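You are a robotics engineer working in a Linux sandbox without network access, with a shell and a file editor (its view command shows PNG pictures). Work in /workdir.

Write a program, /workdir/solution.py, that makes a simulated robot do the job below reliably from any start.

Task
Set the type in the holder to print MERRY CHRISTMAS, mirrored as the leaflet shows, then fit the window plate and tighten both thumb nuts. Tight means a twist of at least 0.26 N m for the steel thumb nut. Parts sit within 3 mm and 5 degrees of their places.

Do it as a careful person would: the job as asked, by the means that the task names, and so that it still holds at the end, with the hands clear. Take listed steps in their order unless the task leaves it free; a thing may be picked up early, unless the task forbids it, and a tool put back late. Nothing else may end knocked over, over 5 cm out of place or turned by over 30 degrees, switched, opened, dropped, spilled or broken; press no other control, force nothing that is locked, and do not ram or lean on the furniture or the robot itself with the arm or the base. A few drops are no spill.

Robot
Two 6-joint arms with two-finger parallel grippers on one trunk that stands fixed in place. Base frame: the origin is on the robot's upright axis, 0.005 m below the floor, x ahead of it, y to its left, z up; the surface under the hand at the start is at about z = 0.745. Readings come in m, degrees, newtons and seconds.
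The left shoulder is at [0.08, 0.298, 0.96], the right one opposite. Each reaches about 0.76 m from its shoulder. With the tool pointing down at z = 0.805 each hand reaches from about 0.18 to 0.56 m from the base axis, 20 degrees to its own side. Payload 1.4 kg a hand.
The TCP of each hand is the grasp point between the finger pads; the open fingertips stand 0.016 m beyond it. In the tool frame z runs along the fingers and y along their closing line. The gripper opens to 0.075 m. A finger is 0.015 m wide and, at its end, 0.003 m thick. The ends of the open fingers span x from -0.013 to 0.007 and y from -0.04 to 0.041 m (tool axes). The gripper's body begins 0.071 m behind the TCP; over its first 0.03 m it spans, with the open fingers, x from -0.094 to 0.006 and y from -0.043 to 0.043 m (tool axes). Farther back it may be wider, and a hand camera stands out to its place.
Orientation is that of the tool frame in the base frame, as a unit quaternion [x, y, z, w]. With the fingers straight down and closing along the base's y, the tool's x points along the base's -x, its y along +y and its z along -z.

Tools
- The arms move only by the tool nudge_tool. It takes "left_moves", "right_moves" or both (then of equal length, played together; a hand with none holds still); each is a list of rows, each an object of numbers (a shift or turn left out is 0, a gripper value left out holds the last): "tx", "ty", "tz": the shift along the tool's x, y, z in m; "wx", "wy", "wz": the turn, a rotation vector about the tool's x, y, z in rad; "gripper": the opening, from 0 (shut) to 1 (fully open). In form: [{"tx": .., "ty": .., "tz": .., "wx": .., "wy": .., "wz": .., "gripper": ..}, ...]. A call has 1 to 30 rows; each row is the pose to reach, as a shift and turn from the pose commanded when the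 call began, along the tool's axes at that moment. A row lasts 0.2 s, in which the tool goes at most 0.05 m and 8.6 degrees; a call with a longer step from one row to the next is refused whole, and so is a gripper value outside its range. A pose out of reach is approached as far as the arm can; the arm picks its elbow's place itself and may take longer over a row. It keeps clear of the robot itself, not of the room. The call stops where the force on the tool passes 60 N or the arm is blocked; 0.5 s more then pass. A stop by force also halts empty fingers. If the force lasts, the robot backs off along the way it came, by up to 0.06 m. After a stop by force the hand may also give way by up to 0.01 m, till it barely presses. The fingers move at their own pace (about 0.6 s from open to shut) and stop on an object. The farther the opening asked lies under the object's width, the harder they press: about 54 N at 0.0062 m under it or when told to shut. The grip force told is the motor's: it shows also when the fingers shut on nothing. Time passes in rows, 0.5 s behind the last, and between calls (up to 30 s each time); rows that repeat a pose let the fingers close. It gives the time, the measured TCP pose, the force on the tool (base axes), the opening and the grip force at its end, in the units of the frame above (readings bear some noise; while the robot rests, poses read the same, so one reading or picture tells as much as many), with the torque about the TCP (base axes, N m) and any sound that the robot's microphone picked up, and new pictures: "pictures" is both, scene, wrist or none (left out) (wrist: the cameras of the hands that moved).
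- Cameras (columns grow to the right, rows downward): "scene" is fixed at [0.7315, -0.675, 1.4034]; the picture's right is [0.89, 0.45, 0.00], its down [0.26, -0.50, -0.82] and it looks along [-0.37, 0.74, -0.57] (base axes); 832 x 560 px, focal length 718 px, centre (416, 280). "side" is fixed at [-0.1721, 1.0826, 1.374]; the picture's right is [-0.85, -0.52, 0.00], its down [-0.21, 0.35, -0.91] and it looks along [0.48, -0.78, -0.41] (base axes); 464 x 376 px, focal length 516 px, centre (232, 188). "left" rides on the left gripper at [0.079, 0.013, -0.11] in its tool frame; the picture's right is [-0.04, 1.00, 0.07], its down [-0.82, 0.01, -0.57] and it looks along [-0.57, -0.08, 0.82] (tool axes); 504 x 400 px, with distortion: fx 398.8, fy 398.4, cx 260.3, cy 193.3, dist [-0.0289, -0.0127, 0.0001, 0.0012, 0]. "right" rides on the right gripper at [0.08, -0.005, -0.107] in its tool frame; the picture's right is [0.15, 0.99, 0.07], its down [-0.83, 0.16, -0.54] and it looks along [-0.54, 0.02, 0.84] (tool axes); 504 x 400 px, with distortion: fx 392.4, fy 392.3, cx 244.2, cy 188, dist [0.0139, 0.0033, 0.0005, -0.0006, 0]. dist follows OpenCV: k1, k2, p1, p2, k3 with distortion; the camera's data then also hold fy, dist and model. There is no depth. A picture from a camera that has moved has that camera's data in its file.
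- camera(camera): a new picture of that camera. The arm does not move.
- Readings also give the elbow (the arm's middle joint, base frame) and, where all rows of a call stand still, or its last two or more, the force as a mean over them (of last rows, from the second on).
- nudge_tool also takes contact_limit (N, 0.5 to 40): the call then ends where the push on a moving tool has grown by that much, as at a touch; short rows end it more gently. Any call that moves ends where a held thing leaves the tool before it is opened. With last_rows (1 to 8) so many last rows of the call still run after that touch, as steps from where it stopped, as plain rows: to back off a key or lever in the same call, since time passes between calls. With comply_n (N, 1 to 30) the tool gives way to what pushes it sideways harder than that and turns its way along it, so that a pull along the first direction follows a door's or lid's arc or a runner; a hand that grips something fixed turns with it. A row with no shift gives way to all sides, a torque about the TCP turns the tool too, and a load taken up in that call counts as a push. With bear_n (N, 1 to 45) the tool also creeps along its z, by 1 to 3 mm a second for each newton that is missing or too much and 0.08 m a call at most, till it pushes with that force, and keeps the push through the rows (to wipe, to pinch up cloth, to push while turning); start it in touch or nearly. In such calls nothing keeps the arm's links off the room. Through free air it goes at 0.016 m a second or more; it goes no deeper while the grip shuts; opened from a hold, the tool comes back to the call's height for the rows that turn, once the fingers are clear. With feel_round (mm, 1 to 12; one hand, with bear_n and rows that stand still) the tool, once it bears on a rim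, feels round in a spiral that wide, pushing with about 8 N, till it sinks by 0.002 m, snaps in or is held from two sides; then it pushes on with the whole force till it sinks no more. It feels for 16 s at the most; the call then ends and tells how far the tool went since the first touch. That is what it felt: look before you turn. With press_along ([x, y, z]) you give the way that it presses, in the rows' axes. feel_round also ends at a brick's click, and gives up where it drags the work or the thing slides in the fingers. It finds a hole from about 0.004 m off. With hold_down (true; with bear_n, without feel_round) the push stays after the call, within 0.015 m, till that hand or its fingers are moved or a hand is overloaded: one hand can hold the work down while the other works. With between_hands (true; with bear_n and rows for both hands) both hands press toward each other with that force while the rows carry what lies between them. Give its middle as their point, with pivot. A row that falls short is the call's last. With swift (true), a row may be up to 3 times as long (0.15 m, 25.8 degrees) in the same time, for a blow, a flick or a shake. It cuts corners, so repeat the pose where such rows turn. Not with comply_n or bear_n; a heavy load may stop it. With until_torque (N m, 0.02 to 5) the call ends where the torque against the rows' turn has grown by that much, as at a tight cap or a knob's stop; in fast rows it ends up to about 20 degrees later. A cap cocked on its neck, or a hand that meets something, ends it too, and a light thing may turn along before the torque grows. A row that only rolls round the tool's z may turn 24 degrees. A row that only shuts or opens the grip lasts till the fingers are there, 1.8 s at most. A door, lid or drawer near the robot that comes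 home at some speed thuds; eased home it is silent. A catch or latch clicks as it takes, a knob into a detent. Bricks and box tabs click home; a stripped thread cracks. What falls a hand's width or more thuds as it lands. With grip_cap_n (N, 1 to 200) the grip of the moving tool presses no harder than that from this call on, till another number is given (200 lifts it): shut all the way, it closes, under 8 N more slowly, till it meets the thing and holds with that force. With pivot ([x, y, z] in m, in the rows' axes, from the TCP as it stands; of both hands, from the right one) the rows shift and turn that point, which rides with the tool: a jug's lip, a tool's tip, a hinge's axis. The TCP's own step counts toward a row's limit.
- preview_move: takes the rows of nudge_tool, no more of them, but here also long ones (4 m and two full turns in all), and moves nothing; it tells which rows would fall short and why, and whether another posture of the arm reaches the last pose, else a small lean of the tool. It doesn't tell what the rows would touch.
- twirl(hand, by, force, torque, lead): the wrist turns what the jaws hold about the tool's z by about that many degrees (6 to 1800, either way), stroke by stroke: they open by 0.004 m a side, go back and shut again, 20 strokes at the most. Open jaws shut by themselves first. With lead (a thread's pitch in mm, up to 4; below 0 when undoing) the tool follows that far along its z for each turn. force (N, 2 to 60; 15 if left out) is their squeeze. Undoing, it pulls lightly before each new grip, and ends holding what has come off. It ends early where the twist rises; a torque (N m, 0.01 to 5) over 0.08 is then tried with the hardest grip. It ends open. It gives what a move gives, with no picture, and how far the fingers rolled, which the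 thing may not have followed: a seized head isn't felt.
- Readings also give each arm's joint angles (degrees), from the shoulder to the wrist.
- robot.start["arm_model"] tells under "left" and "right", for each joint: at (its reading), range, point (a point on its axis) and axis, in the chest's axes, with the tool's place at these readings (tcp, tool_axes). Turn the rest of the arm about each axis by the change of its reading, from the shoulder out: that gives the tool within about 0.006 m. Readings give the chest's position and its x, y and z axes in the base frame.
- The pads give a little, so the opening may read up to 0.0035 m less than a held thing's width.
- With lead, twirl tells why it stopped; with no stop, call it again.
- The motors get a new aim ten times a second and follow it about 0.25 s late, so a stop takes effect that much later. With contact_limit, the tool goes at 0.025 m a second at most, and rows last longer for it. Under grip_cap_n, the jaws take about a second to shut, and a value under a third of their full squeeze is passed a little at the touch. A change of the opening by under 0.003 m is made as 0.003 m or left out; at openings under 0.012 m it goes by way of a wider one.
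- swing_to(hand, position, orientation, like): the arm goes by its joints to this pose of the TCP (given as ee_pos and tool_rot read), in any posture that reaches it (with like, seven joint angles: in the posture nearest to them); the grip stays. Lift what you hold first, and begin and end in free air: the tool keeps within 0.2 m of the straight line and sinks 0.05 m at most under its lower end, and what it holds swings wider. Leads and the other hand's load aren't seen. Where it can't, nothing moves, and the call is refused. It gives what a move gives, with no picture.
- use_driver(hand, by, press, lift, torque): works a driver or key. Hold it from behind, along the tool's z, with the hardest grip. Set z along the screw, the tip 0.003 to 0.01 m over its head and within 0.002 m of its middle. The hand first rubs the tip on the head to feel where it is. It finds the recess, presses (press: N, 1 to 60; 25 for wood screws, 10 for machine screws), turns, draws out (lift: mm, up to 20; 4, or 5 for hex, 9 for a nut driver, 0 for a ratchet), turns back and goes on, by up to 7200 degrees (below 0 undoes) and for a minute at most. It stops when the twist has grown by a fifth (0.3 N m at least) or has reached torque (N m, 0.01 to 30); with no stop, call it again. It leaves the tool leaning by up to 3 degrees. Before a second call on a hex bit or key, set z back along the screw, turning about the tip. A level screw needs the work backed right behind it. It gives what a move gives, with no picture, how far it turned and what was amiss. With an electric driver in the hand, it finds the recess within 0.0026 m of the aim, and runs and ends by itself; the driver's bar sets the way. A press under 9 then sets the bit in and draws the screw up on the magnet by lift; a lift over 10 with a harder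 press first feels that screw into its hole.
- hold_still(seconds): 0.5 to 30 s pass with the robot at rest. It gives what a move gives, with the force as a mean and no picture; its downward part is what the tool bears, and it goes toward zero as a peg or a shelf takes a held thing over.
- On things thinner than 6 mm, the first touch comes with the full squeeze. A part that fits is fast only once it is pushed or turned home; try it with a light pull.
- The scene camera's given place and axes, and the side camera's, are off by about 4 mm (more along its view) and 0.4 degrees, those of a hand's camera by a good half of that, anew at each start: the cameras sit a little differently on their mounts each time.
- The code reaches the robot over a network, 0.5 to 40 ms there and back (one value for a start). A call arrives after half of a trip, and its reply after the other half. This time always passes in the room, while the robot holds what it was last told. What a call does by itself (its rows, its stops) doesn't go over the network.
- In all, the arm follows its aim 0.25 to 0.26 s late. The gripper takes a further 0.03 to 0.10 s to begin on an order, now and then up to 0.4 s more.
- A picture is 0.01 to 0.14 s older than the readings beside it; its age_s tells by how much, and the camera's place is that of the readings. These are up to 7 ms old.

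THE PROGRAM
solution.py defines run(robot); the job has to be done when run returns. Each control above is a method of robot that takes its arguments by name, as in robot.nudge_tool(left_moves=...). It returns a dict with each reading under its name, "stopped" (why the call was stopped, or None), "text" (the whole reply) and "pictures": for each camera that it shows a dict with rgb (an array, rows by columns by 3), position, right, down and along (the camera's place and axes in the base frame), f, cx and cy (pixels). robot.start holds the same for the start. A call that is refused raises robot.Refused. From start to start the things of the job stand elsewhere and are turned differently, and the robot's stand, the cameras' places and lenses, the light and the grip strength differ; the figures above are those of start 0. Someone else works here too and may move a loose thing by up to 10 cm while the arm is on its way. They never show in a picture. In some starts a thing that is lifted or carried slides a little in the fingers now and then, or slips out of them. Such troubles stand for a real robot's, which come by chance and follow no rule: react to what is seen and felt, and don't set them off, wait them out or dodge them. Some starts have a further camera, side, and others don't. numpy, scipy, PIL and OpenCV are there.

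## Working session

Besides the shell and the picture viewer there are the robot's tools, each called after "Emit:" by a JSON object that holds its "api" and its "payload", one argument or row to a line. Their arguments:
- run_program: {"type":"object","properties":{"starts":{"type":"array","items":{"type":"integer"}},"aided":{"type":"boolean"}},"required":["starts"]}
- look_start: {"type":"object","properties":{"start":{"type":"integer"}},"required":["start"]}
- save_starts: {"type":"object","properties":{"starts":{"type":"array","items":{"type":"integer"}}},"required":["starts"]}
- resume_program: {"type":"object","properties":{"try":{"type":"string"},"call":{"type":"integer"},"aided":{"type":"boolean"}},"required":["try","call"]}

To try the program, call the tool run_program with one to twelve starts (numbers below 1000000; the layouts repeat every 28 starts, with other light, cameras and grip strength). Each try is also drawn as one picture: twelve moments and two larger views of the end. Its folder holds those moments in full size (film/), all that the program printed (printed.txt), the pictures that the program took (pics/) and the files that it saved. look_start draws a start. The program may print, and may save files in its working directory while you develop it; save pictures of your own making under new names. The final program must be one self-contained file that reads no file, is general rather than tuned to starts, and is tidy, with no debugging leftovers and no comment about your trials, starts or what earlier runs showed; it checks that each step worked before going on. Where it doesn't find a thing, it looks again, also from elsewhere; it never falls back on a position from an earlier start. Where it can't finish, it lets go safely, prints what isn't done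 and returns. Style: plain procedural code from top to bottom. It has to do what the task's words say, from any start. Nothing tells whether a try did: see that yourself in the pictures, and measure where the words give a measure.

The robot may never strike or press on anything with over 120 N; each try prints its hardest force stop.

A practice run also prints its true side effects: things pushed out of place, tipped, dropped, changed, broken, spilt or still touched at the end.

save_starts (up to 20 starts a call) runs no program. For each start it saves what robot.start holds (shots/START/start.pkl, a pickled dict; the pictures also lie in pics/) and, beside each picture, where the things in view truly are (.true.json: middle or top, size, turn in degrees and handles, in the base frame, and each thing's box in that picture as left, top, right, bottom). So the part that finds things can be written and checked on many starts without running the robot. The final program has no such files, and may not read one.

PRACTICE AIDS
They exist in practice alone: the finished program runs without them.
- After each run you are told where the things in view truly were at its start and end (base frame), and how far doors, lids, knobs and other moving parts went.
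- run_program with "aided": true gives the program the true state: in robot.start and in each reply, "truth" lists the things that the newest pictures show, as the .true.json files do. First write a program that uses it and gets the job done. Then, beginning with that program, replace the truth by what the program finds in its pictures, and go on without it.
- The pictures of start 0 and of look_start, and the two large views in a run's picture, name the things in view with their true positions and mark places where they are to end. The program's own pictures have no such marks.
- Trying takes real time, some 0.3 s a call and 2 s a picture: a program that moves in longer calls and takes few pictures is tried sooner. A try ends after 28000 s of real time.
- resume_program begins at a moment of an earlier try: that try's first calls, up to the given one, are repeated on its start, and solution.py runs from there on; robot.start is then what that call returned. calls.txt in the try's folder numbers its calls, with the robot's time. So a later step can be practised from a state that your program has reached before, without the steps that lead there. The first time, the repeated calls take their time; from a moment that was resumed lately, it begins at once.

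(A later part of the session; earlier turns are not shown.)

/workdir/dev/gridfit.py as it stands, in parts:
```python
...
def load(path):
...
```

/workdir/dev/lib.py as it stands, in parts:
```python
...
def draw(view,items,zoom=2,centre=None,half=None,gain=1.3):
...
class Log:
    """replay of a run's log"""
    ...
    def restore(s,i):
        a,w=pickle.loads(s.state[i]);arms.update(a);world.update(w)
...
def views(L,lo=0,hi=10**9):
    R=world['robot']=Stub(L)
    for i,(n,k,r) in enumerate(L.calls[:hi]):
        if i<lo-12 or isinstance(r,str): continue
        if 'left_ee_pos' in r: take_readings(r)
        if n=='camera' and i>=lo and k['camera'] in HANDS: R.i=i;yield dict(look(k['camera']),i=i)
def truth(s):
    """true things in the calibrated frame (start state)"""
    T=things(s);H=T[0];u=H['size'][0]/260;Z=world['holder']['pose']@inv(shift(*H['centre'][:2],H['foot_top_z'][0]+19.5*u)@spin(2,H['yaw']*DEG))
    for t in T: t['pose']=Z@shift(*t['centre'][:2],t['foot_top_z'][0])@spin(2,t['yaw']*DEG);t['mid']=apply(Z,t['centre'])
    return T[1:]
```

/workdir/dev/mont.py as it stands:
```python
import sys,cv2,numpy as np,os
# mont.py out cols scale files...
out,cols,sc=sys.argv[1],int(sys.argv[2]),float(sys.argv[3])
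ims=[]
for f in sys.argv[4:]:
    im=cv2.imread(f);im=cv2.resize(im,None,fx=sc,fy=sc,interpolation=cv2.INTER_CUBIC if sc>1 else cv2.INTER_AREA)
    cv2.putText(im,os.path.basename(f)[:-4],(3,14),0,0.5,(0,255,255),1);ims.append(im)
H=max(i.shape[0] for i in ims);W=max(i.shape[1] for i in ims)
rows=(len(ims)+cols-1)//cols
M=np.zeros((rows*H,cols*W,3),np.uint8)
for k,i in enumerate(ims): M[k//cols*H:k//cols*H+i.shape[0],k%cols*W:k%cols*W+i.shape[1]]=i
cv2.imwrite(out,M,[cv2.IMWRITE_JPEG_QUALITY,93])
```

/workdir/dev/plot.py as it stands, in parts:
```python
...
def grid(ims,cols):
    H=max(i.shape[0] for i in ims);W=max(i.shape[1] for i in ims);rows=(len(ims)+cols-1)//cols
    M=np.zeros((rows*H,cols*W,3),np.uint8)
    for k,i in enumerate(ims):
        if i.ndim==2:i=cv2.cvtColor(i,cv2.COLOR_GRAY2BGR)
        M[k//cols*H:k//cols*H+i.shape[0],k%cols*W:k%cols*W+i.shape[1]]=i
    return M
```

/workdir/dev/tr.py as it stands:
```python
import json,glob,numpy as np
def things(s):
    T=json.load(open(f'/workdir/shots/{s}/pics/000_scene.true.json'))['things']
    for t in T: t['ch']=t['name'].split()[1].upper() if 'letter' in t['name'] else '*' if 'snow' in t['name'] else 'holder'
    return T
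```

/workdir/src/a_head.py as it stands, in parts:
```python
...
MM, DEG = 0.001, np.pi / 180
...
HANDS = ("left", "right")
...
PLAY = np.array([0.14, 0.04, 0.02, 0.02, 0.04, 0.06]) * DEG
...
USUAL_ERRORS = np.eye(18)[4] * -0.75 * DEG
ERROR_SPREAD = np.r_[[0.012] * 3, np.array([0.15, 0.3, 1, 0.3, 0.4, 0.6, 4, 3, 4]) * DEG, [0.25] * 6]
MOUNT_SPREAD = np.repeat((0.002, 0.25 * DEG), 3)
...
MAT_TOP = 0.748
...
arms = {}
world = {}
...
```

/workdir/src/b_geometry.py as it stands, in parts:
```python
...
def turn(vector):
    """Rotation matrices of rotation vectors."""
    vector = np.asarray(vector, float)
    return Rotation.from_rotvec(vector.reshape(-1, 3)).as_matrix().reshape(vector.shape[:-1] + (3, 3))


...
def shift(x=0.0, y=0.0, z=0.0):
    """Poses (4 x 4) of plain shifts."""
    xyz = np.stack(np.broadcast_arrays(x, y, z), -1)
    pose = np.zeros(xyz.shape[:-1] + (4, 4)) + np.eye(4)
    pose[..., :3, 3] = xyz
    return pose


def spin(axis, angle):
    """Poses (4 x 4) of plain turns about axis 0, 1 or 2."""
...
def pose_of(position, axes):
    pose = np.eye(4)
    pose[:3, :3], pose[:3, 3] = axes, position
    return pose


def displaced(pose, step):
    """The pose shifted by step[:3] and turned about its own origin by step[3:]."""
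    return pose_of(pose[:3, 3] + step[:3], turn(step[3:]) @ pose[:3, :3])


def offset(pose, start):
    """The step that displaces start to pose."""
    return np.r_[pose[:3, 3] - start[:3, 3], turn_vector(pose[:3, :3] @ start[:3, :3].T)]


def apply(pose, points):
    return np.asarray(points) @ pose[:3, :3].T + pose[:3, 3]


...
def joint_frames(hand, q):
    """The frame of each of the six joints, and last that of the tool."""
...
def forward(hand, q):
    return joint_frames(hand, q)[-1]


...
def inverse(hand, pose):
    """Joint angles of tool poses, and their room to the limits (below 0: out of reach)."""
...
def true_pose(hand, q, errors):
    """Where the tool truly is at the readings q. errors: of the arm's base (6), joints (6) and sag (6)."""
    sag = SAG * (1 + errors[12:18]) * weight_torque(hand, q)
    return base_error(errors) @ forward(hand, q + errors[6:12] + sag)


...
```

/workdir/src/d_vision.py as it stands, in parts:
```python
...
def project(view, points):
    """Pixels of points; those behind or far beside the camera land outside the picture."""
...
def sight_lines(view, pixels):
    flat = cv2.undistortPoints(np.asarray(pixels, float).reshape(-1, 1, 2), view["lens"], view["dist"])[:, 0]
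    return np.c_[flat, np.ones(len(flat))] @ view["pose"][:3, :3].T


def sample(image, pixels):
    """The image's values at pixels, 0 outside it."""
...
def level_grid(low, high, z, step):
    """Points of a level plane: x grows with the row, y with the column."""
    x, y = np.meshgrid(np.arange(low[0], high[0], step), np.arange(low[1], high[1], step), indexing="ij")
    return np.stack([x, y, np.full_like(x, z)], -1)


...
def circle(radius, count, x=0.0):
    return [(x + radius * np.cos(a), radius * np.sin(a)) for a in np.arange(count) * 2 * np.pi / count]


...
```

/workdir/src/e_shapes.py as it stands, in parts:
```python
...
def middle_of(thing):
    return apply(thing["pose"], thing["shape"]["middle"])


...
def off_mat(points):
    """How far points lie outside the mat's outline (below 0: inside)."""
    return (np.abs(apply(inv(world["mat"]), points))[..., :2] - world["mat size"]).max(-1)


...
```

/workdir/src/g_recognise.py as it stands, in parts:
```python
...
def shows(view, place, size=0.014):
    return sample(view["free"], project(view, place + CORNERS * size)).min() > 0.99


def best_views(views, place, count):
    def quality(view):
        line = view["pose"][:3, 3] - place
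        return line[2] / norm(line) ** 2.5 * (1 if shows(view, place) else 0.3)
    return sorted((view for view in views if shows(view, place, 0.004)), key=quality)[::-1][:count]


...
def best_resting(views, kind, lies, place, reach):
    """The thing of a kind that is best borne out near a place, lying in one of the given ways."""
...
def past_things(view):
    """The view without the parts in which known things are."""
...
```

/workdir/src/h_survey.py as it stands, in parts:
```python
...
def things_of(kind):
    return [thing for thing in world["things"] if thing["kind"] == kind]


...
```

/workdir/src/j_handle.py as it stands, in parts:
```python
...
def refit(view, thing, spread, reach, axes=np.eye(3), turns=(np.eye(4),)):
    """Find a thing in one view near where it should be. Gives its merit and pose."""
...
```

View /workdir/v/a.jpg

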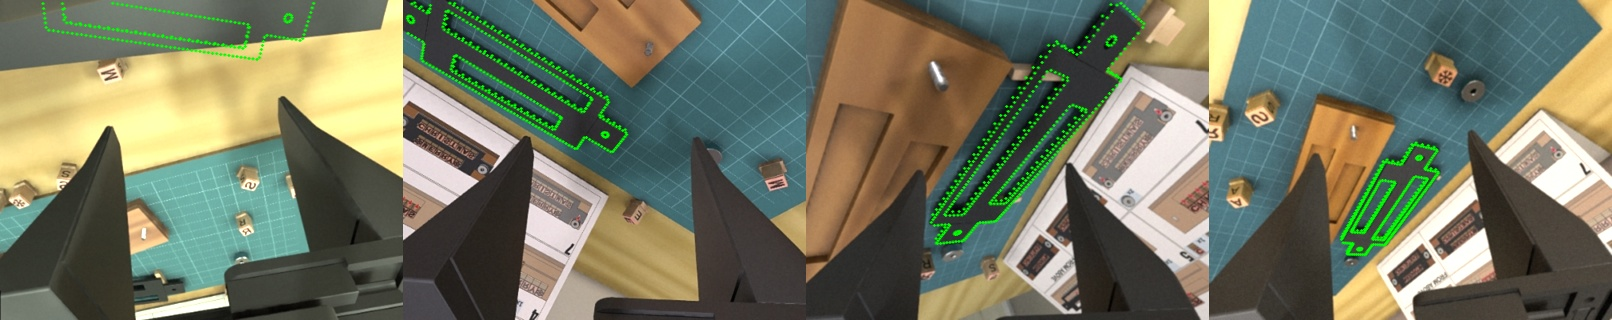

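```bash
cd /workdir/dev && cat > g4.py <<'E'
from lib import *
ims=[]
for r,lo,hi,p in (('0',111,117,(696,356,760)),('2',131,139,(668,-64,760)),('2',99,107,(564,-252,760))):
    L=Log(r);k=sorted(L.state);L.restore(k[-1]);V=list(views(L,lo,hi));p=np.array(p)*MM
    for v in V: ims.append(draw(v,[],2,p,45,1));d=v['pose'][:3,3]-p;print(d*1000,norm(d))
cv2.imwrite('../v/a.jpg',grid(ims,9))
E
python g4.py
```

```text
[-92.8   69.1  207.49] 0.23757149203312544
[-171.71    8.24   99.14] 0.1984477794719958
[-130.11  -91.07  177.45] 0.23814036356948068
[-94.66  54.86 214.1 ] 0.24043266830114005
[-148.68  -89.76  100.55] 0.2006785999426502
[ -48.1  -103.03  214.86] 0.24308726143566722
[-16.55  69.51 184.43] 0.1977916907469653
[-108.62  -57.64  156.53] 0.19905093016270273
[ 16.87 -53.84 189.38] 0.19760392343551683
```

View /workdir/v/a.jpg

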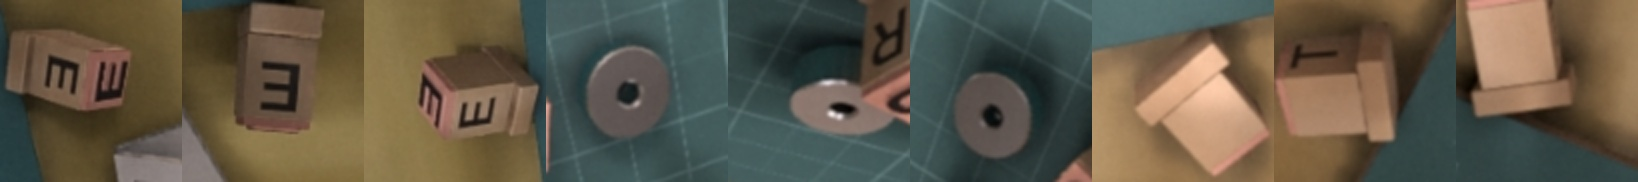

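```bash
cd /workdir/dev && cat > g5.py <<'E'
from lib import *
import lib
for r in ('0','2','5','15','21','24'):
    L=Log(r);k=sorted(L.state);L.restore(k[-1]);V=list(views(L,95))
    P=[middle_of(n) for n in things_of('nut')]+([np.array([.668,-.064,.755])] if r=='2' else [])
    for p in P:
        W=best_views(V,p,3);out=[]
        for R in np.arange(11,15.1,.5):
            lib.NUT_RADIUS=R;n=best_resting(W,'nut',[np.eye(4)],p,.012);out.append(n['merit'])
        print(r,'%.3f'%(world['unit']*1000),p*1000,np.array(out))
E
python g5.py
```

```text
0 0.963 [562.51 344.4  753.23] [0.43 0.48 0.69 0.8  0.83 0.75 0.58 0.54 0.48]
0 0.963 [753.59 -85.37 753.84] [0.48 0.59 0.64 0.68 0.68 0.65 0.62 0.59 0.53]
2 1.055 [594.68 309.09 753.88] [0.43 0.5  0.68 0.82 0.84 0.79 0.64 0.49 0.44]
2 1.055 [668. -64. 755.] [0.28 0.35 0.37 0.41 0.44 0.45 0.42 0.36 0.37]
5 1.035 [650.38 182.87 753.65] [0.37 0.47 0.63 0.74 0.82 0.8  0.69 0.54 0.47]
5 1.035 [ 728.94 -209.74  754.37] [0.44 0.57 0.72 0.82 0.84 0.8  0.68 0.57 0.45]
15 0.943 [ 520.85 -106.14  752.84] [0.43 0.54 0.71 0.84 0.85 0.81 0.66 0.58 0.51]
15 0.943 [547.53 358.98 752.95] [0.45 0.52 0.7  0.88 0.89 0.82 0.7  0.57 0.53]
21 0.989 [490.61 151.54 753.57] [0.46 0.51 0.78 0.82 0.86 0.76 0.63 0.61 0.52]
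21 0.989 [ 616.99 -177.49  752.78] [0.43 0.48 0.71 0.67 0.67 0.66 0.53 0.5  0.48]
24 1.052 [728.73 114.54 753.51] [0.53 0.67 0.73 0.76 0.77 0.74 0.66 0.62 0.51]
24 1.052 [ 526.43 -244.55  753.7 ] [0.41 0.49 0.69 0.82 0.84 0.8  0.62 0.58 0.5 ]
```

```bash
cd /workdir/dev && cat > g4.py <<'E'
from lib import *
ims=[]
L=Log('2');k=sorted(L.state);L.restore(k[-1]);V=list(views(L,131,139));p=np.array((668,-64,760))*MM
n=best_resting(V,'nut',[np.eye(4)],p,.02)
for v in V:
    m=best_resting([v],'nut',[np.eye(4)],p,.02);print(m['merit'],m['pose'][:3,3]*1000,v['links']/DEG)
    ims.append(draw(v,[(n['shape'],n['pose']),(m['shape'],m['pose'])],3,p,45,1))
cv2.imwrite('../v/a.jpg',grid(ims,9))
for i in range(131,139):
    r=L.calls[i][2];print(L.calls[i][0],r.get('right_joint angles'),r.get('clock'),r['pictures'] and r['pictures']['right']['position'])
E
python g4.py; grep -A1 calibrated ../runs/011_start2/dbg.txt
```

```text
0.7562682925651371 [665.79 -64.67 748.18] [  17.57   65.43  -56.48  -24.6     0.07 -102.84]
0.6497354860658999 [673.23 -53.17 748.18] [ 21.12  62.66 -42.18 -56.74  -1.87  14.64]
0.7947143400558317 [666.12 -54.61 748.04] [ 26.64  57.5  -39.82 -44.2   -4.57  99.84]
nudge_tool [-49.0, 6.1, 0.0, 109.9, 57.9, 91.4, -13.7] 241.6 {}
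nudge_tool [17.7, 65.5, 0.0, 33.5, 65.4, 89.9, 102.9] 246.6 {}
camera None None [ 0.56 -0.01  0.97]
nudge_tool [20.9, 62.5, 0.0, 40.7, 42.1, 91.7, -1.7] 250.9 {}
nudge_tool [21.3, 62.7, 0.0, 47.8, 33.2, 91.9, -14.7] 252.8 {}
camera None None [ 0.52 -0.16  0.88]
nudge_tool [26.8, 57.5, 0.0, 50.2, 45.8, 94.6, -99.9] 257.6 {}
camera None None [ 0.63 -0.16  0.99]
[23] calibrated left [2.53 2.96 3.06 1.91 1.24 1.96 0.93 2.61 1.37 1.25] 1.06 
 [ 0.   -0.   -0.56] [ 0.01 -0.63 -0.07 -0.01  0.28 -0.24 -0.01 -0.23  2.26] [ 1.58 -1.    1.31  0.34  0.03  0.03]
--
[45] calibrated right [2.19 3.25 3.06 1.94 1.37 2.22 1.15 2.71 1.5  1.36 6.07 2.38 6.69 2.48 1.95 2.38 2.19 4.41 3.13 2.33] 1.06 
 [-7.22 -7.15  4.05] [-0.07 -0.69 -0.15 -0.02  0.25  0.69 -5.42  2.3  -5.34] [ 0.    2.16  1.88 -0.14  0.25 -0.05]
```

View /workdir/v/a.jpg

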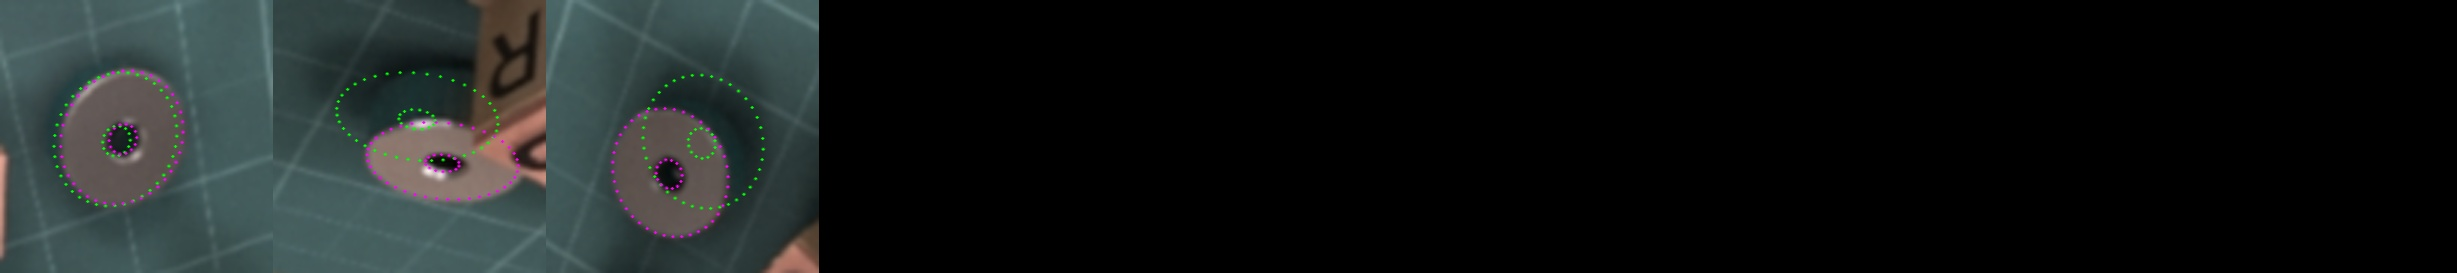

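```bash
cd /workdir/dev && cat > g6.py <<'E'
from lib import *
import lib;lib.dbg=lambda *a:0
for r in sys.argv[1:]:
    L=Log(r);k=sorted(L.state);L.restore(k[-1]);T=truth(int(r));B=[]
    for b in things_of('block'):
        t=min(T,key=lambda t:norm(t['mid']-middle_of(b)))
        if b['sign'] and t['tilt']<1 and norm(t['mid']-middle_of(b))<.008: B.append(dict(b,pose=pose_of(t['pose'][:3,3],b['pose'][:3,:3])))
    world['things']=B+[world['holder']];O=[]
    for v in views(L):
        h=v['hand'];p=L.calls[v['i']][2]['pictures'][h];q=arms[h]['q'].copy()
        mv=offset(pose_of(p['position'],np.c_[p['right'],p['down'],p['along']]),forward(h,q)@arms[h]['mount'])
        P=[];U=[]
        for b in B:
            m=middle_of(b)
            if not shows(v,m,.018) or norm(m-v['pose'][:3,3])>.45: continue
            sc,f=refit(v,b,(.02,.02,.02,.01,.01,.02),.012)
            if sc>.45: P.append(m);U.append(project(v,apply(f,b['shape']['middle'])))
        O.append(dict(h=h,q=q,links=v['links'],P=np.array(P),U=np.array(U),mv=mv,i=v['i']))
    pickle.dump(O,open(f'O{r}.pkl','wb'))
E
python g6.py 0 2 5 & python g6.py 15 21 24; wait
cat > g7.py <<'E'
from lib import *
for r in sys.argv[1:]:
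    L=Log(r);k=sorted(L.state);L.restore(k[-1]);O=pickle.load(open(f'O{r}.pkl','rb'))
    for h in HANDS:
        A=arms[h];o=[x for x in O if x['h']==h and len(x['P'])];Q=np.array([x['q'] for x in o]);S=(np.array([x['links'] for x in o])-Q)/PLAY
        def res(x,mode):
            e=USUAL_ERRORS+x[:18]*ERROR_SPREAD;cam=displaced(A['mount'],x[18:24]*MOUNT_SPREAD);q=Q+S*PLAY
            if mode>=1: q=q+S*x[24:30]*.2*DEG
            if mode>=2: q=q+(Q-[0,.4,0,-1,0,0])*x[30:36]*.005
            C=true_pose(h,q,e)@cam;out=[]
            for c,v in zip(C,o):
                out.append((project(dict(A['optics'],pose=c),v['P'])-v['U'])*norm(v['P']-c[:3,3],axis=1)[:,None]/.395)
            return out
        x0=np.zeros(36);x0[:18]=(A['errors']-USUAL_ERRORS)/ERROR_SPREAD;x0[18:24]=offset(A['camera'],A['mount'])/MOUNT_SPREAD
        f=lambda R:'%.1f/%.1f'%(np.sqrt((np.vstack(R)**2).sum(1).mean()),max(norm(a.mean(0)) for a in R))
        s=f'{r} {h} n={len(o)} moved %.1fmm %.2fdeg cal '%(max(norm(x['mv'][:3]) for x in o)*1000,max(norm(x['mv'][3:]) for x in o)/DEG)+f(res(x0,0))
        for mode in range(3):
            x=least_squares(lambda x:np.r_[x,np.vstack(res(x,mode)).ravel()/.7],x0,loss='soft_l1',f_scale=2,ftol=1e-4).x;s+=' | '+f(res(x,mode))
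            if mode==0: d=(x-x0)
        print(s,'play',PLAY/DEG+x[24:30]*.2,'gain',x[30:36]*.5)
        if r=='2': print(x0[:24],'\n',(x0+d)[:24])
E
python g7.py 0 2 5 15 21 24
```

```text
0 left n=16 moved 0.8mm 0.23deg cal 3.1/6.6 | 1.2/2.5 | 0.5/1.0 | 0.5/0.9 play [-0.09 -0.01 -0.    0.   -0.04  0.02] gain [-0.28  0.12  0.05  0.12  0.02 -0.1 ]
0 right n=17 moved 0.4mm 0.15deg cal 3.1/11.5 | 2.5/10.5 | 2.1/10.5 | 1.9/9.2 play [-0.07  0.04 -0.02 -0.03 -0.03 -0.01] gain [-0.68  0.26 -0.14  0.2  -0.01 -0.02]
2 left n=19 moved 0.5mm 0.30deg cal 1.9/4.4 | 0.9/1.8 | 0.6/1.4 | 0.5/1.5 play [ 0.04 -0.    0.01 -0.02 -0.04  0.  ] gain [0.53 0.16 0.13 0.11 0.15 0.01]
[ 0.6   0.6  -0.07  0.2   0.3   0.09  0.22  0.78 -0.28  0.   -0.07  0.58  0.   -0.36 -0.02 -0.79 -0.    0.    0.48 -0.43  1.43  1.44  0.1   0.1 ] 
 [ 0.59  0.68 -0.29  0.56 -0.72  0.44  0.32  0.04 -0.43  0.04 -0.13  0.51 -0.   -0.3   0.03 -0.56 -0.14 -0.    1.23 -0.96  0.98  0.69 -0.55  0.25]
2 right n=12 moved 0.6mm 0.13deg cal 3.9/12.3 | 2.1/7.4 | 1.4/5.0 | 1.3/4.6 play [-0.17  0.17  0.1   0.16 -0.3  -0.24] gain [-0.17  0.53  0.24  0.43  0.09  0.3 ]
[-0.6  -0.6   0.34 -0.5   0.21 -0.15 -0.07  0.63  1.15 -1.35  0.77 -1.33 -0.    1.93  0.   -0.67 -0.07 -0.    0.    1.08  0.94 -0.55  1.   -0.22] 
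 [-0.16 -0.17  0.84  0.21 -1.05  0.18  0.04 -0.24  2.43 -1.24  0.67 -1.41 -0.    1.34 -0.07 -0.5   0.04  0.    2.09  1.27  0.07 -0.03  0.38 -0.26]
5 left n=24 moved 0.9mm 0.19deg cal 4.1/7.6 | 1.5/3.7 | 0.8/2.8 | 0.7/2.5 play [-0.03  0.   -0.01 -0.03 -0.04 -0.01] gain [-0.32 -0.11  0.19  0.04  0.08 -0.02]
5 right n=16 moved 0.7mm 0.13deg cal 3.7/6.2 | 2.6/5.8 | 1.7/4.3 | 1.4/3.3 play [-0.08 -0.2  -0.24 -0.11  0.02  0.  ] gain [-0.01  0.57 -0.04  0.27  0.13 -0.66]
15 left n=16 moved 0.9mm 0.27deg cal 2.4/5.7 | 1.4/3.4 | 0.8/2.2 | 0.7/2.0 play [-0.05  0.05  0.07  0.04  0.05 -0.07] gain [-0.21 -0.1  -0.09  0.34  0.13 -0.05]
15 right n=19 moved 0.4mm 0.30deg cal 2.1/4.2 | 1.8/3.6 | 0.8/1.3 | 0.8/1.2 play [-0.09 -0.18 -0.16 -0.07 -0.03  0.01] gain [-0.11  0.09  0.33 -0.04  0.04  0.03]
21 left n=19 moved 0.6mm 0.14deg cal 2.3/4.1 | 1.3/3.1 | 0.8/1.3 | 0.7/1.1 play [ 0.02  0.06  0.   -0.08 -0.04 -0.07] gain [0.25 0.22 0.13 0.25 0.13 0.01]
21 right n=17 moved 0.6mm 0.17deg cal 2.3/3.7 | 1.4/3.2 | 0.4/1.0 | 0.4/0.9 play [-0.11  0.04  0.03 -0.02 -0.1   0.05] gain [-0.11  0.15  0.19  0.14  0.02 -0.04]
24 left n=24 moved 0.8mm 0.12deg cal 2.6/6.5 | 2.1/5.8 | 1.7/5.4 | 1.6/5.0 play [ 0.01 -0.06 -0.05  0.03 -0.06  0.12] gain [-0.24  0.8   0.13 -0.26 -0.11 -0.04]
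24 right n=17 moved 0.6mm 0.13deg cal 2.5/5.7 | 1.7/4.7 | 0.5/0.7 | 0.5/0.7 play [-0.09  0.04  0.04  0.01 -0.04  0.06] gain [-0.04  0.01  0.08  0.16  0.05  0.12]
```

```bash
cd /workdir/dev && cat > g8.py <<'E'
from lib import *
X=[]
for r in sys.argv[1:]:
    L=Log(r);k=sorted(L.state);L.restore(k[-1]);O=pickle.load(open(f'O{r}.pkl','rb'))
    cmd={};AIM={};LAST={}
    for i,(n,kw,rep) in enumerate(L.calls):
        if n=='swing_to': cmd[kw['hand']]=pose_of(kw['position'],Rotation.from_quat(kw['orientation']).as_matrix())
        for h in HANDS:
            if h+'_moves' in kw:
                P=np.array([cmd[h]@displaced(np.eye(4),np.array([w[a] for a in('tx','ty','tz','wx','wy','wz')])) for w in kw[h+'_moves']]);cmd[h]=P[-1];LAST[h]=np.vstack([LAST.get(h,np.zeros((9,6))),inverse(h,P)[0]])[-9:]
        if n=='camera': AIM[i]=LAST[kw['camera']]
    for h in HANDS:
        A=arms[h];o=[x for x in O if x['h']==h and len(x['P'])];Q=np.array([x['q'] for x in o]);S=(np.array([x['links'] for x in o])-Q)/PLAY
        def res(x):
            e=USUAL_ERRORS+x[:18]*ERROR_SPREAD;cam=displaced(A['mount'],x[18:24]*MOUNT_SPREAD);q=Q.copy();q[:,0]+=x[24:]*.2*DEG
            C=true_pose(h,q,e)@cam
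            return [(project(dict(A['optics'],pose=c),v['P'])-v['U'])*norm(v['P']-c[:3,3],axis=1)[:,None]/.395 for c,v in zip(C,o)]
        x0=np.zeros(24+len(o));x0[:18]=(A['errors']-USUAL_ERRORS)/ERROR_SPREAD;x0[18:24]=offset(A['camera'],A['mount'])/MOUNT_SPREAD
        x=least_squares(lambda x:np.r_[x,np.vstack(res(x)).ravel()/.5],x0,loss='soft_l1',f_scale=1.5,ftol=1e-5).x
        for v,R,b,s in zip(o,res(x),x[24:]*.2,S):
            a=AIM[v['i']]
            if norm(R.mean(0))>1.5: print(r,h,v['i'],len(R),R[:3].ravel(),'q',v['q']/DEG,'aim-q',(a[-1]-v['q'])/DEG)
            elif len(R)>1: X.append((b,(a[-1,0]-v['q'][0])/DEG,(a[-1,0]-a[-6,0])/DEG))
X=np.array(X);im=np.full((400,1000,3),255,np.uint8)
for b,e,d in X:
    cv2.circle(im,(int(250+e*300),int(200-b*500)),2,(0,0,0),-1);cv2.circle(im,(int(750+d*25),int(200-b*500)),2,(0,0,0),-1)
for y in(-.2,0,.2): cv2.line(im,(0,int(200-y*500)),(999,int(200-y*500)),(200,200,200))
for x in(250,750): cv2.line(im,(x,0),(x,399),(200,200,200))
cv2.imwrite('../v/a.jpg',im)
E
python g8.py 0 2 5 15 21 24
```

```text
0 right 52 1 [ 0.02 -1.59] q [ -7.34  43.38 -38.98  -7.96   1.29   4.7 ] aim-q [-0.12  0.27 -1.25 -0.5   0.25 -0.31]
0 right 66 2 [-3.35  0.42 -3.34 -0.02] q [  16.47   46.59  -43.28  -17.77    2.19 -110.39] aim-q [-0.09 -0.57  0.44 -0.61 -0.08  0.9 ]
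0 right 132 1 [10.17  0.63] q [ 23.08  66.63 -54.24 -46.84  -0.71  95.29] aim-q [-0.03 -1.14  0.17 -0.13  0.02 -0.82]
2 right 66 1 [-2.11  0.38] q [  20.19   39.95  -23.11  -32.89   -1.5  -105.1 ] aim-q [-0.1  -0.49 -0.34  0.49 -0.    0.33]
2 right 133 1 [ 3.52 -0.7 ] q [  17.71   65.47  -56.5   -24.58    0.11 -102.9 ] aim-q [-0.23  0.09 -1.51  0.44 -0.82  0.6 ]
5 left 141 1 [-2.26  0.68] q [ -16.63   65.8   -53.51  -25.52    1.09 -104.5 ] aim-q [-0.04 -0.25  0.34 -0.03  0.08  0.92]
5 right 65 1 [-2.3  -0.11] q [-19.7   52.28 -45.88 -29.26   0.7  110.29] aim-q [ 0.04 -0.61  0.46 -1.07 -0.21  0.23]
5 right 72 2 [-0.47 -5.15 -0.85 -4.17] q [ -4.    55.39 -54.58 -14.16   1.5  -41.1 ] aim-q [ 0.05 -0.24  0.01 -0.36 -0.1   0.75]
24 left 95 2 [ 0.8  -4.12 -1.89 -4.23] q [ -6.53  56.72 -57.71 -12.33   0.69   9.4 ] aim-q [-0.04 -0.42 -0.27 -0.27 -0.2   0.31]
24 left 97 2 [-1.27 -1.63 -2.42 -0.6 ] q [ -6.8   54.18 -52.83 -15.03   0.5  -35.9 ] aim-q [-0.18  0.11 -1.19  0.49  0.05  1.01]
```

View /workdir/v/a.jpg

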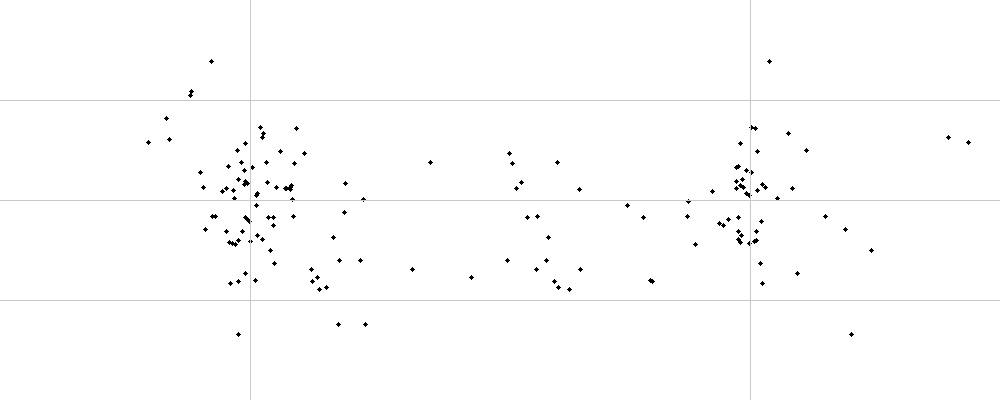

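```bash
cd /workdir/dev && python - <<'E'
s=open('g8.py').read()
s=s.replace("""print(r,h,v['i'],len(R),R[:3].ravel(),'q',v['q']/DEG,'aim-q',(a[-1]-v['q'])/DEG)""","""print(r,h,v['i'],R.mean(0),v['mv']/np.repeat((MM,DEG),3),L.calls[v['i']][2]['pictures'][h]['age_s'],(a[-1]-a[-4])/DEG)""")
s=s.replace("(a[-1,0]-a[-6,0])/DEG))","s[0]))")
s+="""
for w in (.05,.1,.2,.4,1):
    M=np.c_[np.tanh(X[:,1]/w),X[:,2]];c=np.linalg.lstsq(M,X[:,0],rcond=None)[0];print(w,c,X[:,0].std(),(M@c-X[:,0]).std())
"""
open('g8.py','w').write(s)
E
python g8.py 0 2 5 15 21 24; sed -n 131,135p ../runs/011_start0/calls.txt | cut -c1-200;python mont.py ../v/a.jpg 3 0.9 $(ls ../runs/011_start0/pics/*_right.png | tail -7 | head -1) ; ls ../runs/011_start0/pics/*.png | tail -12
```

```text
0 right 52 [ 0.02 -1.59] [ 0.05  0.09 -0.21  0.05 -0.04 -0.08] 0.045 [ 0.45  1.55 -0.86 -2.3  -0.62 -1.07]
0 right 66 [-3.34  0.2 ] [ 0.32  0.12 -0.13  0.02 -0.07 -0.02] 0.025 [ 0.48 -1.77  0.65 -1.38  0.53  2.18]
0 right 132 [10.17  0.63] [ 0.03  0.07  0.04  0.01 -0.13 -0.05] 0.021 [-0.63 -2.19  1.36 -0.46  0.99 -3.96]
2 right 66 [-2.11  0.38] [ 0.43 -0.01  0.03  0.05  0.02  0.01] 0.039 [-0.47 -0.06 -1.57  1.38  0.9   0.98]
2 right 133 [ 3.52 -0.7 ] [ 0.19  0.18  0.38  0.01 -0.04  0.04] 0.039 [-0.12 -1.39  0.37 -1.48 -0.79  3.25]
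5 left 141 [-2.26  0.68] [-0.3   0.15 -0.44 -0.07 -0.08  0.05] 0.031 [ 0.21 -1.41 -0.87  1.34 -0.15  1.37]
5 right 65 [-2.3  -0.11] [ 0.54  0.21 -0.08 -0.09 -0.01 -0.01] 0.042 [-0.55 -0.77 -1.92 -2.1  -0.94  0.97]
5 right 72 [-0.66 -4.66] [-0.19  0.42 -0.32 -0.05 -0.   -0.05] 0.052 [ 0.3  -1.86  0.77 -1.08  0.07  2.13]
24 left 95 [-0.54 -4.17] [ 0.16 -0.01  0.07  0.02 -0.02  0.05] 0.047 [ 0.07 -0.52 -2.34 -1.73 -0.7   1.38]
24 left 97 [-1.85 -1.12] [ 0.11 -0.21 -0.12  0.   -0.01  0.07] 0.034 [ 0.53  1.87 -0.85  0.95  0.41  2.46]
0.05 [-0.02 -0.02] 0.10587633087685733 0.10219853782380835
0.1 [-0.04 -0.01] 0.10587633087685733 0.10076633180746727
0.2 [-0.06 -0.01] 0.10587633087685733 0.09866556349131751
0.4 [-0.09 -0.01] 0.10587633087685733 0.09827782893574319
1 [-0.1  -0.02] 0.10587633087685733 0.10046028176616685
131 229.7 s nudge_tool
132 234.0 s nudge_tool
133 234.0 s camera
134 238.8 s nudge_tool
135 241.5 s nudge_tool
../runs/011_start0/pics/145_left.png
../runs/011_start0/pics/147_left.png
../runs/011_start0/pics/151_left.png
../runs/011_start0/pics/156_right.png
../runs/011_start0/pics/158_right.png
../runs/011_start0/pics/162_right.png
../runs/011_start0/pics/166_left.png
../runs/011_start0/pics/169_left.png
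../runs/011_start0/pics/172_left.png
../runs/011_start0/pics/176_right.png
../runs/011_start0/pics/178_right.png
../runs/011_start0/pics/182_right.png
```

```bash
cd /workdir/dev && cat > g4.py <<'E'
from lib import *
ims=[]
for r,i in (('0',132),('2',133),('24',95)):
    L=Log(r);k=sorted(L.state);L.restore(k[-1]);v=next(views(L,i))
    ims.append(draw(v,[(t['shape'],t['pose']) for t in world['things']],1.1))
cv2.imwrite('../v/a.jpg',grid(ims,3))
E
python g4.py
```

```text
(no output)
```

View /workdir/v/a.jpg

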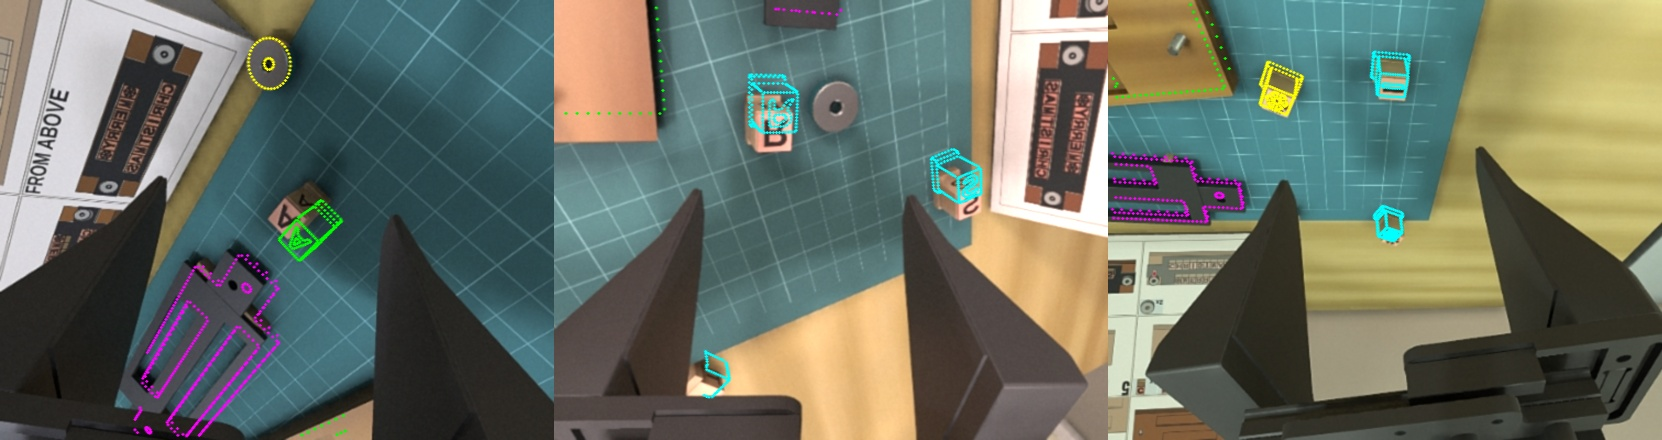

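```bash
cd /workdir/dev && cat > g9.py <<'E'
from lib import *
import lib;lib.dbg=lambda *a:0
lsd=cv2.createLineSegmentDetector()
def grid_turn(v):
    g=cv2.resize(v['rgb'].mean(2),None,fx=2,fy=2,interpolation=cv2.INTER_CUBIC);g=np.uint8((128+3*(g-cv2.blur(g,(41,41)))).clip(0,255))
    S=(lsd.detect(g)[0].reshape(-1,2,2)+.5)/2-.5;ln=norm(S[:,1]-S[:,0],axis=1);S=S[ln>12];ln=ln[ln>12]
    a,b=sight_lines(v,S[:,0]),sight_lines(v,S[:,1]);m=a+b;eye=v['pose'][:3,3];P=eye+m*((MAT_TOP-eye[2])/m[:,2:])
    ok=(off_mat(P)<-.01)&(sample(v['free'],S.mean(1))>.99)&(m[:,2]<0)
    n=np.cross(a,b)[ok];n/=norm(n,axis=1)[:,None];ln=ln[ok];D=world['mat'][:3,:2].T;k=np.abs(n@D.T).argmin(1);d=D[k]
    ok=np.abs((n*d).sum(1))<.07;n,d,ln,k=n[ok],d[ok],ln[ok],k[ok]
    if min((k==0).sum(),(k==1).sum())<12: return None
    r=least_squares(lambda w:((n@turn(w).T)*d).sum(1)*ln/.15,np.zeros(3),loss='cauchy');c=np.sqrt(np.diag(inv(r.jac.T@r.jac+1e-6*np.eye(3))))
    return r.x/DEG,c.max()/DEG
if __name__=='__main__':
  for r,h in (('0','right'),('2','right'),('24','left')):
    L=Log(r);k=sorted(L.state);L.restore(k[-1]);R=[]
    for v in views(L):
        if v['hand']!=h: continue
        w=grid_turn(past_things(v))
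        if w and w[1]<.5: R.append((v['links'][2],v['i'],v['links']/DEG,spin(2,-v['links'][0])[:3,:3]@w[0],w[1]))
    R.sort()
    for x in R[:9]+R[9::5]: print(r,x[1],x[2].round().astype(int),x[3],'%.2f'%x[4])
E
python g9.py
```

```text
0 132 [ 23  67 -54 -47  -1  95] [0.28 0.07 0.17] 0.20
0 129 [  15   60  -51  -45    3 -109] [-0.68 -0.24 -0.37] 0.49
0 30 [ 42  42 -48 -18   1 -63] [-0.36 -0.55 -0.17] 0.23
0 144 [ 10  62 -47 -10   2 -13] [ 0.45 -0.23  0.3 ] 0.41
0 127 [ 18  62 -47 -61   2 -21] [ 0.07 -0.16 -0.11] 0.22
0 38 [ 42  40 -45 -20   1  -3] [-0.28 -0.66 -0.37] 0.21
0 66 [  17   47  -43  -18    2 -110] [-0.9   0.53 -0.55] 0.46
0 34 [ 36  52 -35 -42   3 -97] [-0.43 -0.13 -0.38] 0.14
0 64 [ 19  43 -34 -35   2 -67] [-0.13 -0.34 -0.45] 0.21
0 36 [ 42  48 -26 -57   1  -2] [-0.07 -0.45 -0.09] 0.14
0 42 [ 42  17   0 -51   1  58] [ 0.62 -0.43 -0.05] 0.46
2 165 [  5  69 -58 -37   0 -91] [-0.06  0.38 -0.72] 0.43
2 133 [  18   65  -56  -25    0 -103] [-0.08  0.51 -0.24] 0.18
2 140 [ 16  66 -54 -48  -5 110] [ 0.43  0.47 -0.34] 0.24
2 30 [ 34  53 -48 -21   0 -52] [-0.1  -0.42 -0.49] 0.23
2 136 [ 21  63 -42 -57  -2  15] [ 0.03 -0.29  0.06] 0.16
2 40 [ 36  56 -40 -41  -1   4] [-0.21 -0.27 -0.35] 0.15
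2 138 [ 27  58 -40 -44  -5 100] [ 0.27  0.42 -0.02] 0.16
2 68 [  24   52  -37  -42   -1 -109] [-0.34  0.02 -0.5 ] 0.33
2 46 [  6  45 -37 -24  -2  44] [ 0.27 -0.48 -0.71] 0.26
2 163 [  7  54 -35 -56   0  -3] [ 0.19 -1.2  -0.12] 0.47
2 66 [  20   40  -23  -33   -1 -105] [-0.98 -0.2  -0.53] 0.33
24 8 [-32  63 -58 -19   0  31] [ 0.83  0.21 -0.1 ] 0.13
24 95 [ -7  57 -58 -12   1   9] [ 1.18 -0.29 -0.14] 0.27
24 97 [ -7  54 -53 -15   1 -36] [-0.16 -0.36 -0.18] 0.21
24 89 [-38  53 -51 -16   0  86] [ 0.03 -0.34  0.08] 0.19
24 131 [-40  66 -51  -8   0  14] [-0.03 -0.37  0.41] 0.21
24 124 [-16  58 -46 -46   1 -11] [ 0.03 -0.47 -0.12] 0.19
24 121 [-13  59 -39 -55  -1 107] [-0.33 -0.46 -0.18] 0.28
24 14 [-32  45 -37 -21   0 111] [-0.09 -0.91 -0.27] 0.41
24 126 [-19  57 -34 -57   2 -99] [-0.1  -0.34 -0.09] 0.17
24 91 [-22  42 -28 -39   0  69] [ 0.38 -0.28  0.22] 0.26
24 6 [-35  16  -4 -37   0  31] [ 0.43 -0.44 -0.04] 0.17
24 10 [-32  10  40 -94  -1  71] [ 0.05 -0.23 -0.21] 0.29
```

```bash
cd /workdir/dev && sed -i 's/sc,f=refit(v,b,(.02,.02,.02,.01,.01,.02),.012)/sc,f=max((refit(v,dict(b,pose=shift(*(v["pose"][:3,:2]@d))@b["pose"]),(.02,.02,.02,.01,.01,.02),.008) for d in np.array([(1,1),(1,-1),(-1,1),(-1,-1)])*.008),key=lambda x:x[0])/; s/if sc>.45/if sc>.5/' g6.py && (python g6.py 0 2 & python g6.py 24; wait) && cat > g10.py <<'E'
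from g9 import *
for r,h in (('0','right'),('2','right'),('24','left')):
    L=Log(r);k=sorted(L.state);L.restore(k[-1]);R=[];O={o['i']:o for o in pickle.load(open(f'O{r}.pkl','rb'))}
    for v in views(L):
        o=O[v['i']]
        if v['hand']!=h or not len(o['P']): continue
        w=grid_turn(past_things(v)) or (np.zeros(3),.7);W=joint_frames(h,v['links'])[3][:3,3]
        def res(x):
            c=displaced(shift(*W),x*np.repeat((MM,DEG),3))@shift(*-W)@v['pose']
            return np.r_[x[:3]/15,(x[3:]-w[0])/w[1],(project(dict(v,pose=c),o['P'])-o['U']).ravel()/.6]
        s=least_squares(res,np.zeros(6));Z=spin(2,-v['links'][0])[:3,:3]
        R.append((v['links'][2],v['i'],(v['links']/DEG).round().astype(int),len(o['P']),(Z@s.x[:3]).round(1),Z@s.x[3:],(res(np.zeros(6))[6:].reshape(-1,2).mean(0)*.6).round()))
    R.sort()
    for x in R[:7]+R[7::5]: print(r,*x[1:])
E
python g10.py
```

```text
0 132 [ 23  67 -54 -47  -1  95] 1 [-9.3  4.2 -0.5] [0.28 0.08 0.17] [11. 16.]
0 30 [ 42  42 -48 -18   1 -63] 2 [-5.7  4.6 -2.8] [-0.35 -0.53 -0.18] [-1. -3.]
0 38 [ 42  40 -45 -20   1  -3] 1 [-3.4  2.7 -4.9] [-0.28 -0.66 -0.37] [-0. -1.]
0 66 [  17   47  -43  -18    2 -110] 1 [-0.6  6.2 -3.2] [-0.85  0.54 -0.54] [-6.  0.]
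0 44 [ 42  40 -43 -21   2  57] 2 [-10.3 -14.7 -13.1] [ 2.22 -1.65 -0.13] [-1. -1.]
0 52 [ -7  43 -39  -8   1   5] 1 [ -5.4 -12.2 -13. ] [ 2.19 -0.44 -1.04] [ 0. -1.]
0 34 [ 36  52 -35 -42   3 -97] 1 [-0.9  1.5 -2.5] [-0.43 -0.13 -0.38] [-2.  1.]
0 64 [ 19  43 -34 -35   2 -67] 1 [-1.8  1.9 -2. ] [-0.13 -0.34 -0.45] [-0.  1.]
0 42 [ 42  17   0 -51   1  58] 4 [-1.6 -2.9 -4.4] [ 0.55 -0.48 -0.02] [-1. -0.]
2 133 [  18   65  -56  -25    0 -103] 1 [10.3  9.8 -2.1] [-0.07  0.5  -0.24] [  6. -21.]
2 32 [ 39  39 -40 -15  -2 -98] 1 [-0.8  1.5 -0.5] [0.03 0.02 0.01] [-2. -2.]
2 138 [ 27  58 -40 -44  -5 100] 1 [ 5.9 -0.5  1.2] [ 0.27  0.41 -0.02] [-6. -0.]
2 68 [  24   52  -37  -42   -1 -109] 1 [ 3.2  5.  -2.2] [-0.32  0.02 -0.49] [ 1. -5.]
2 44 [ 36  27 -16 -37  -1  66] 3 [-6.4 -0.6  2.3] [-0.26 -0.41 -0.02] [ 2. -1.]
2 38 [ 34  23  -7 -41   0   7] 2 [-7.1  4.6  0.4] [-0.47 -0.45 -0.43] [-1. -1.]
2 42 [ 38  28   5 -70  -2  44] 1 [ 2.8 -3.8 -1.6] [0.86 0.43 0.33] [3. 0.]
2 36 [ 34  26  10 -72   0 -13] 1 [-1.3  1.7 -4.1] [-0.57 -0.62 -0.46] [-3.  1.]
24 95 [ -7  57 -58 -12   1   9] 2 [ -9.8 -10.8   2.7] [ 1.05 -0.27  0.02] [-5. -7.]
24 97 [ -7  54 -53 -15   1 -36] 1 [-5.5 -3.1 -1.5] [-0.17 -0.36 -0.18] [-6.  1.]
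24 89 [-38  53 -51 -16   0  86] 2 [-2.6  1.3  0.1] [ 0.04 -0.33  0.02] [0. 1.]
24 19 [-31  39 -41 -10   0 -50] 2 [ 2.3 13.5 -3.1] [-1.81  0.17 -0.16] [1. 1.]
24 14 [-32  45 -37 -21   0 111] 1 [-5.4 -0.3  2.7] [-0.09 -0.88 -0.27] [-0. -0.]
24 107 [-52  38 -27 -15   0  11] 1 [-1.3 -0.2 -1.4] [ 0.34 -0.36  0.25] [3. 0.]
24 105 [-52  37 -25 -15   0 -34] 1 [-5.  -6.1 -1.1] [ 0.64 -0.75  0.23] [-0.  1.]
24 101 [  20   35  -20  -29    1 -107] 1 [-0.8 -2.   1.6] [-0.04  0.01 -0.  ] [1. 3.]
24 87 [-43  11  14 -28   0  91] 3 [-1.2 -2.5 -3.6] [ 0.56 -0.25  0.22] [1. 0.]
24 23 [-28  -9  45 -80  -3 -71] 2 [ -6.5 -11.8  -4.5] [ 1.62 -1.04  0.38] [-1. -1.]
```

```bash
cd /workdir/dev && cat > g4.py <<'E'
from g9 import *
ims=[]
for r,a,b,lo,hi in (('0',132,129,(.5,-.25),(.85,.15)),('2',133,138,(.48,-.25),(.83,.15))):
    L=Log(r);k=sorted(L.state);L.restore(k[-1]);v=next(views(L,a));w=next(views(L,b));G=level_grid(lo,hi,MAT_TOP,.0007)
    A,B=[sample(x['rgb'].mean(2)*x['free'],project(x,G)) for x in (v,w)]
    ims.append(np.uint8(np.clip(np.dstack([B,B,A])*1.5,0,255)))
    print(grid_turn(v),grid_turn(dict(v,pose=displaced(v['pose'],np.r_[0,0,0,.02,.02,0]))))
    print(L.calls[a-1][2]['right_ee_pos'],L.calls[a-1][2]['right_elbow'],L.calls[a-1][2]['chest position'],L.calls[a-1][2]['right_wrist_force'],L.calls[b-1][2]['right_wrist_force'])
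cv2.imwrite('../v/a.jpg',grid(ims,3))
E
python g4.py
```

```text
(array([0.26, 0.19, 0.16]), np.float64(0.1966496729060758)) (array([-0.84, -0.95,  0.16]), np.float64(0.1755257662851462))
[0.6791, -0.0861, 0.8753] [0.301, -0.197, 1.065] [-0.0001, 0.0, 0.96] [3.6, 0.6, -0.5] [-7.0, -0.8, -1.8]
(array([-0.23,  0.47, -0.24]), np.float64(0.1815228656602351)) (array([-1.4 , -0.69, -0.23]), np.float64(0.1756827164942444))
[0.6047, -0.0807, 0.862] [0.308, -0.2209, 1.0701] [0.0001, -0.0001, 0.96] [-9.1, -2.5, -2.2] [0.4, 0.4, -0.1]
```

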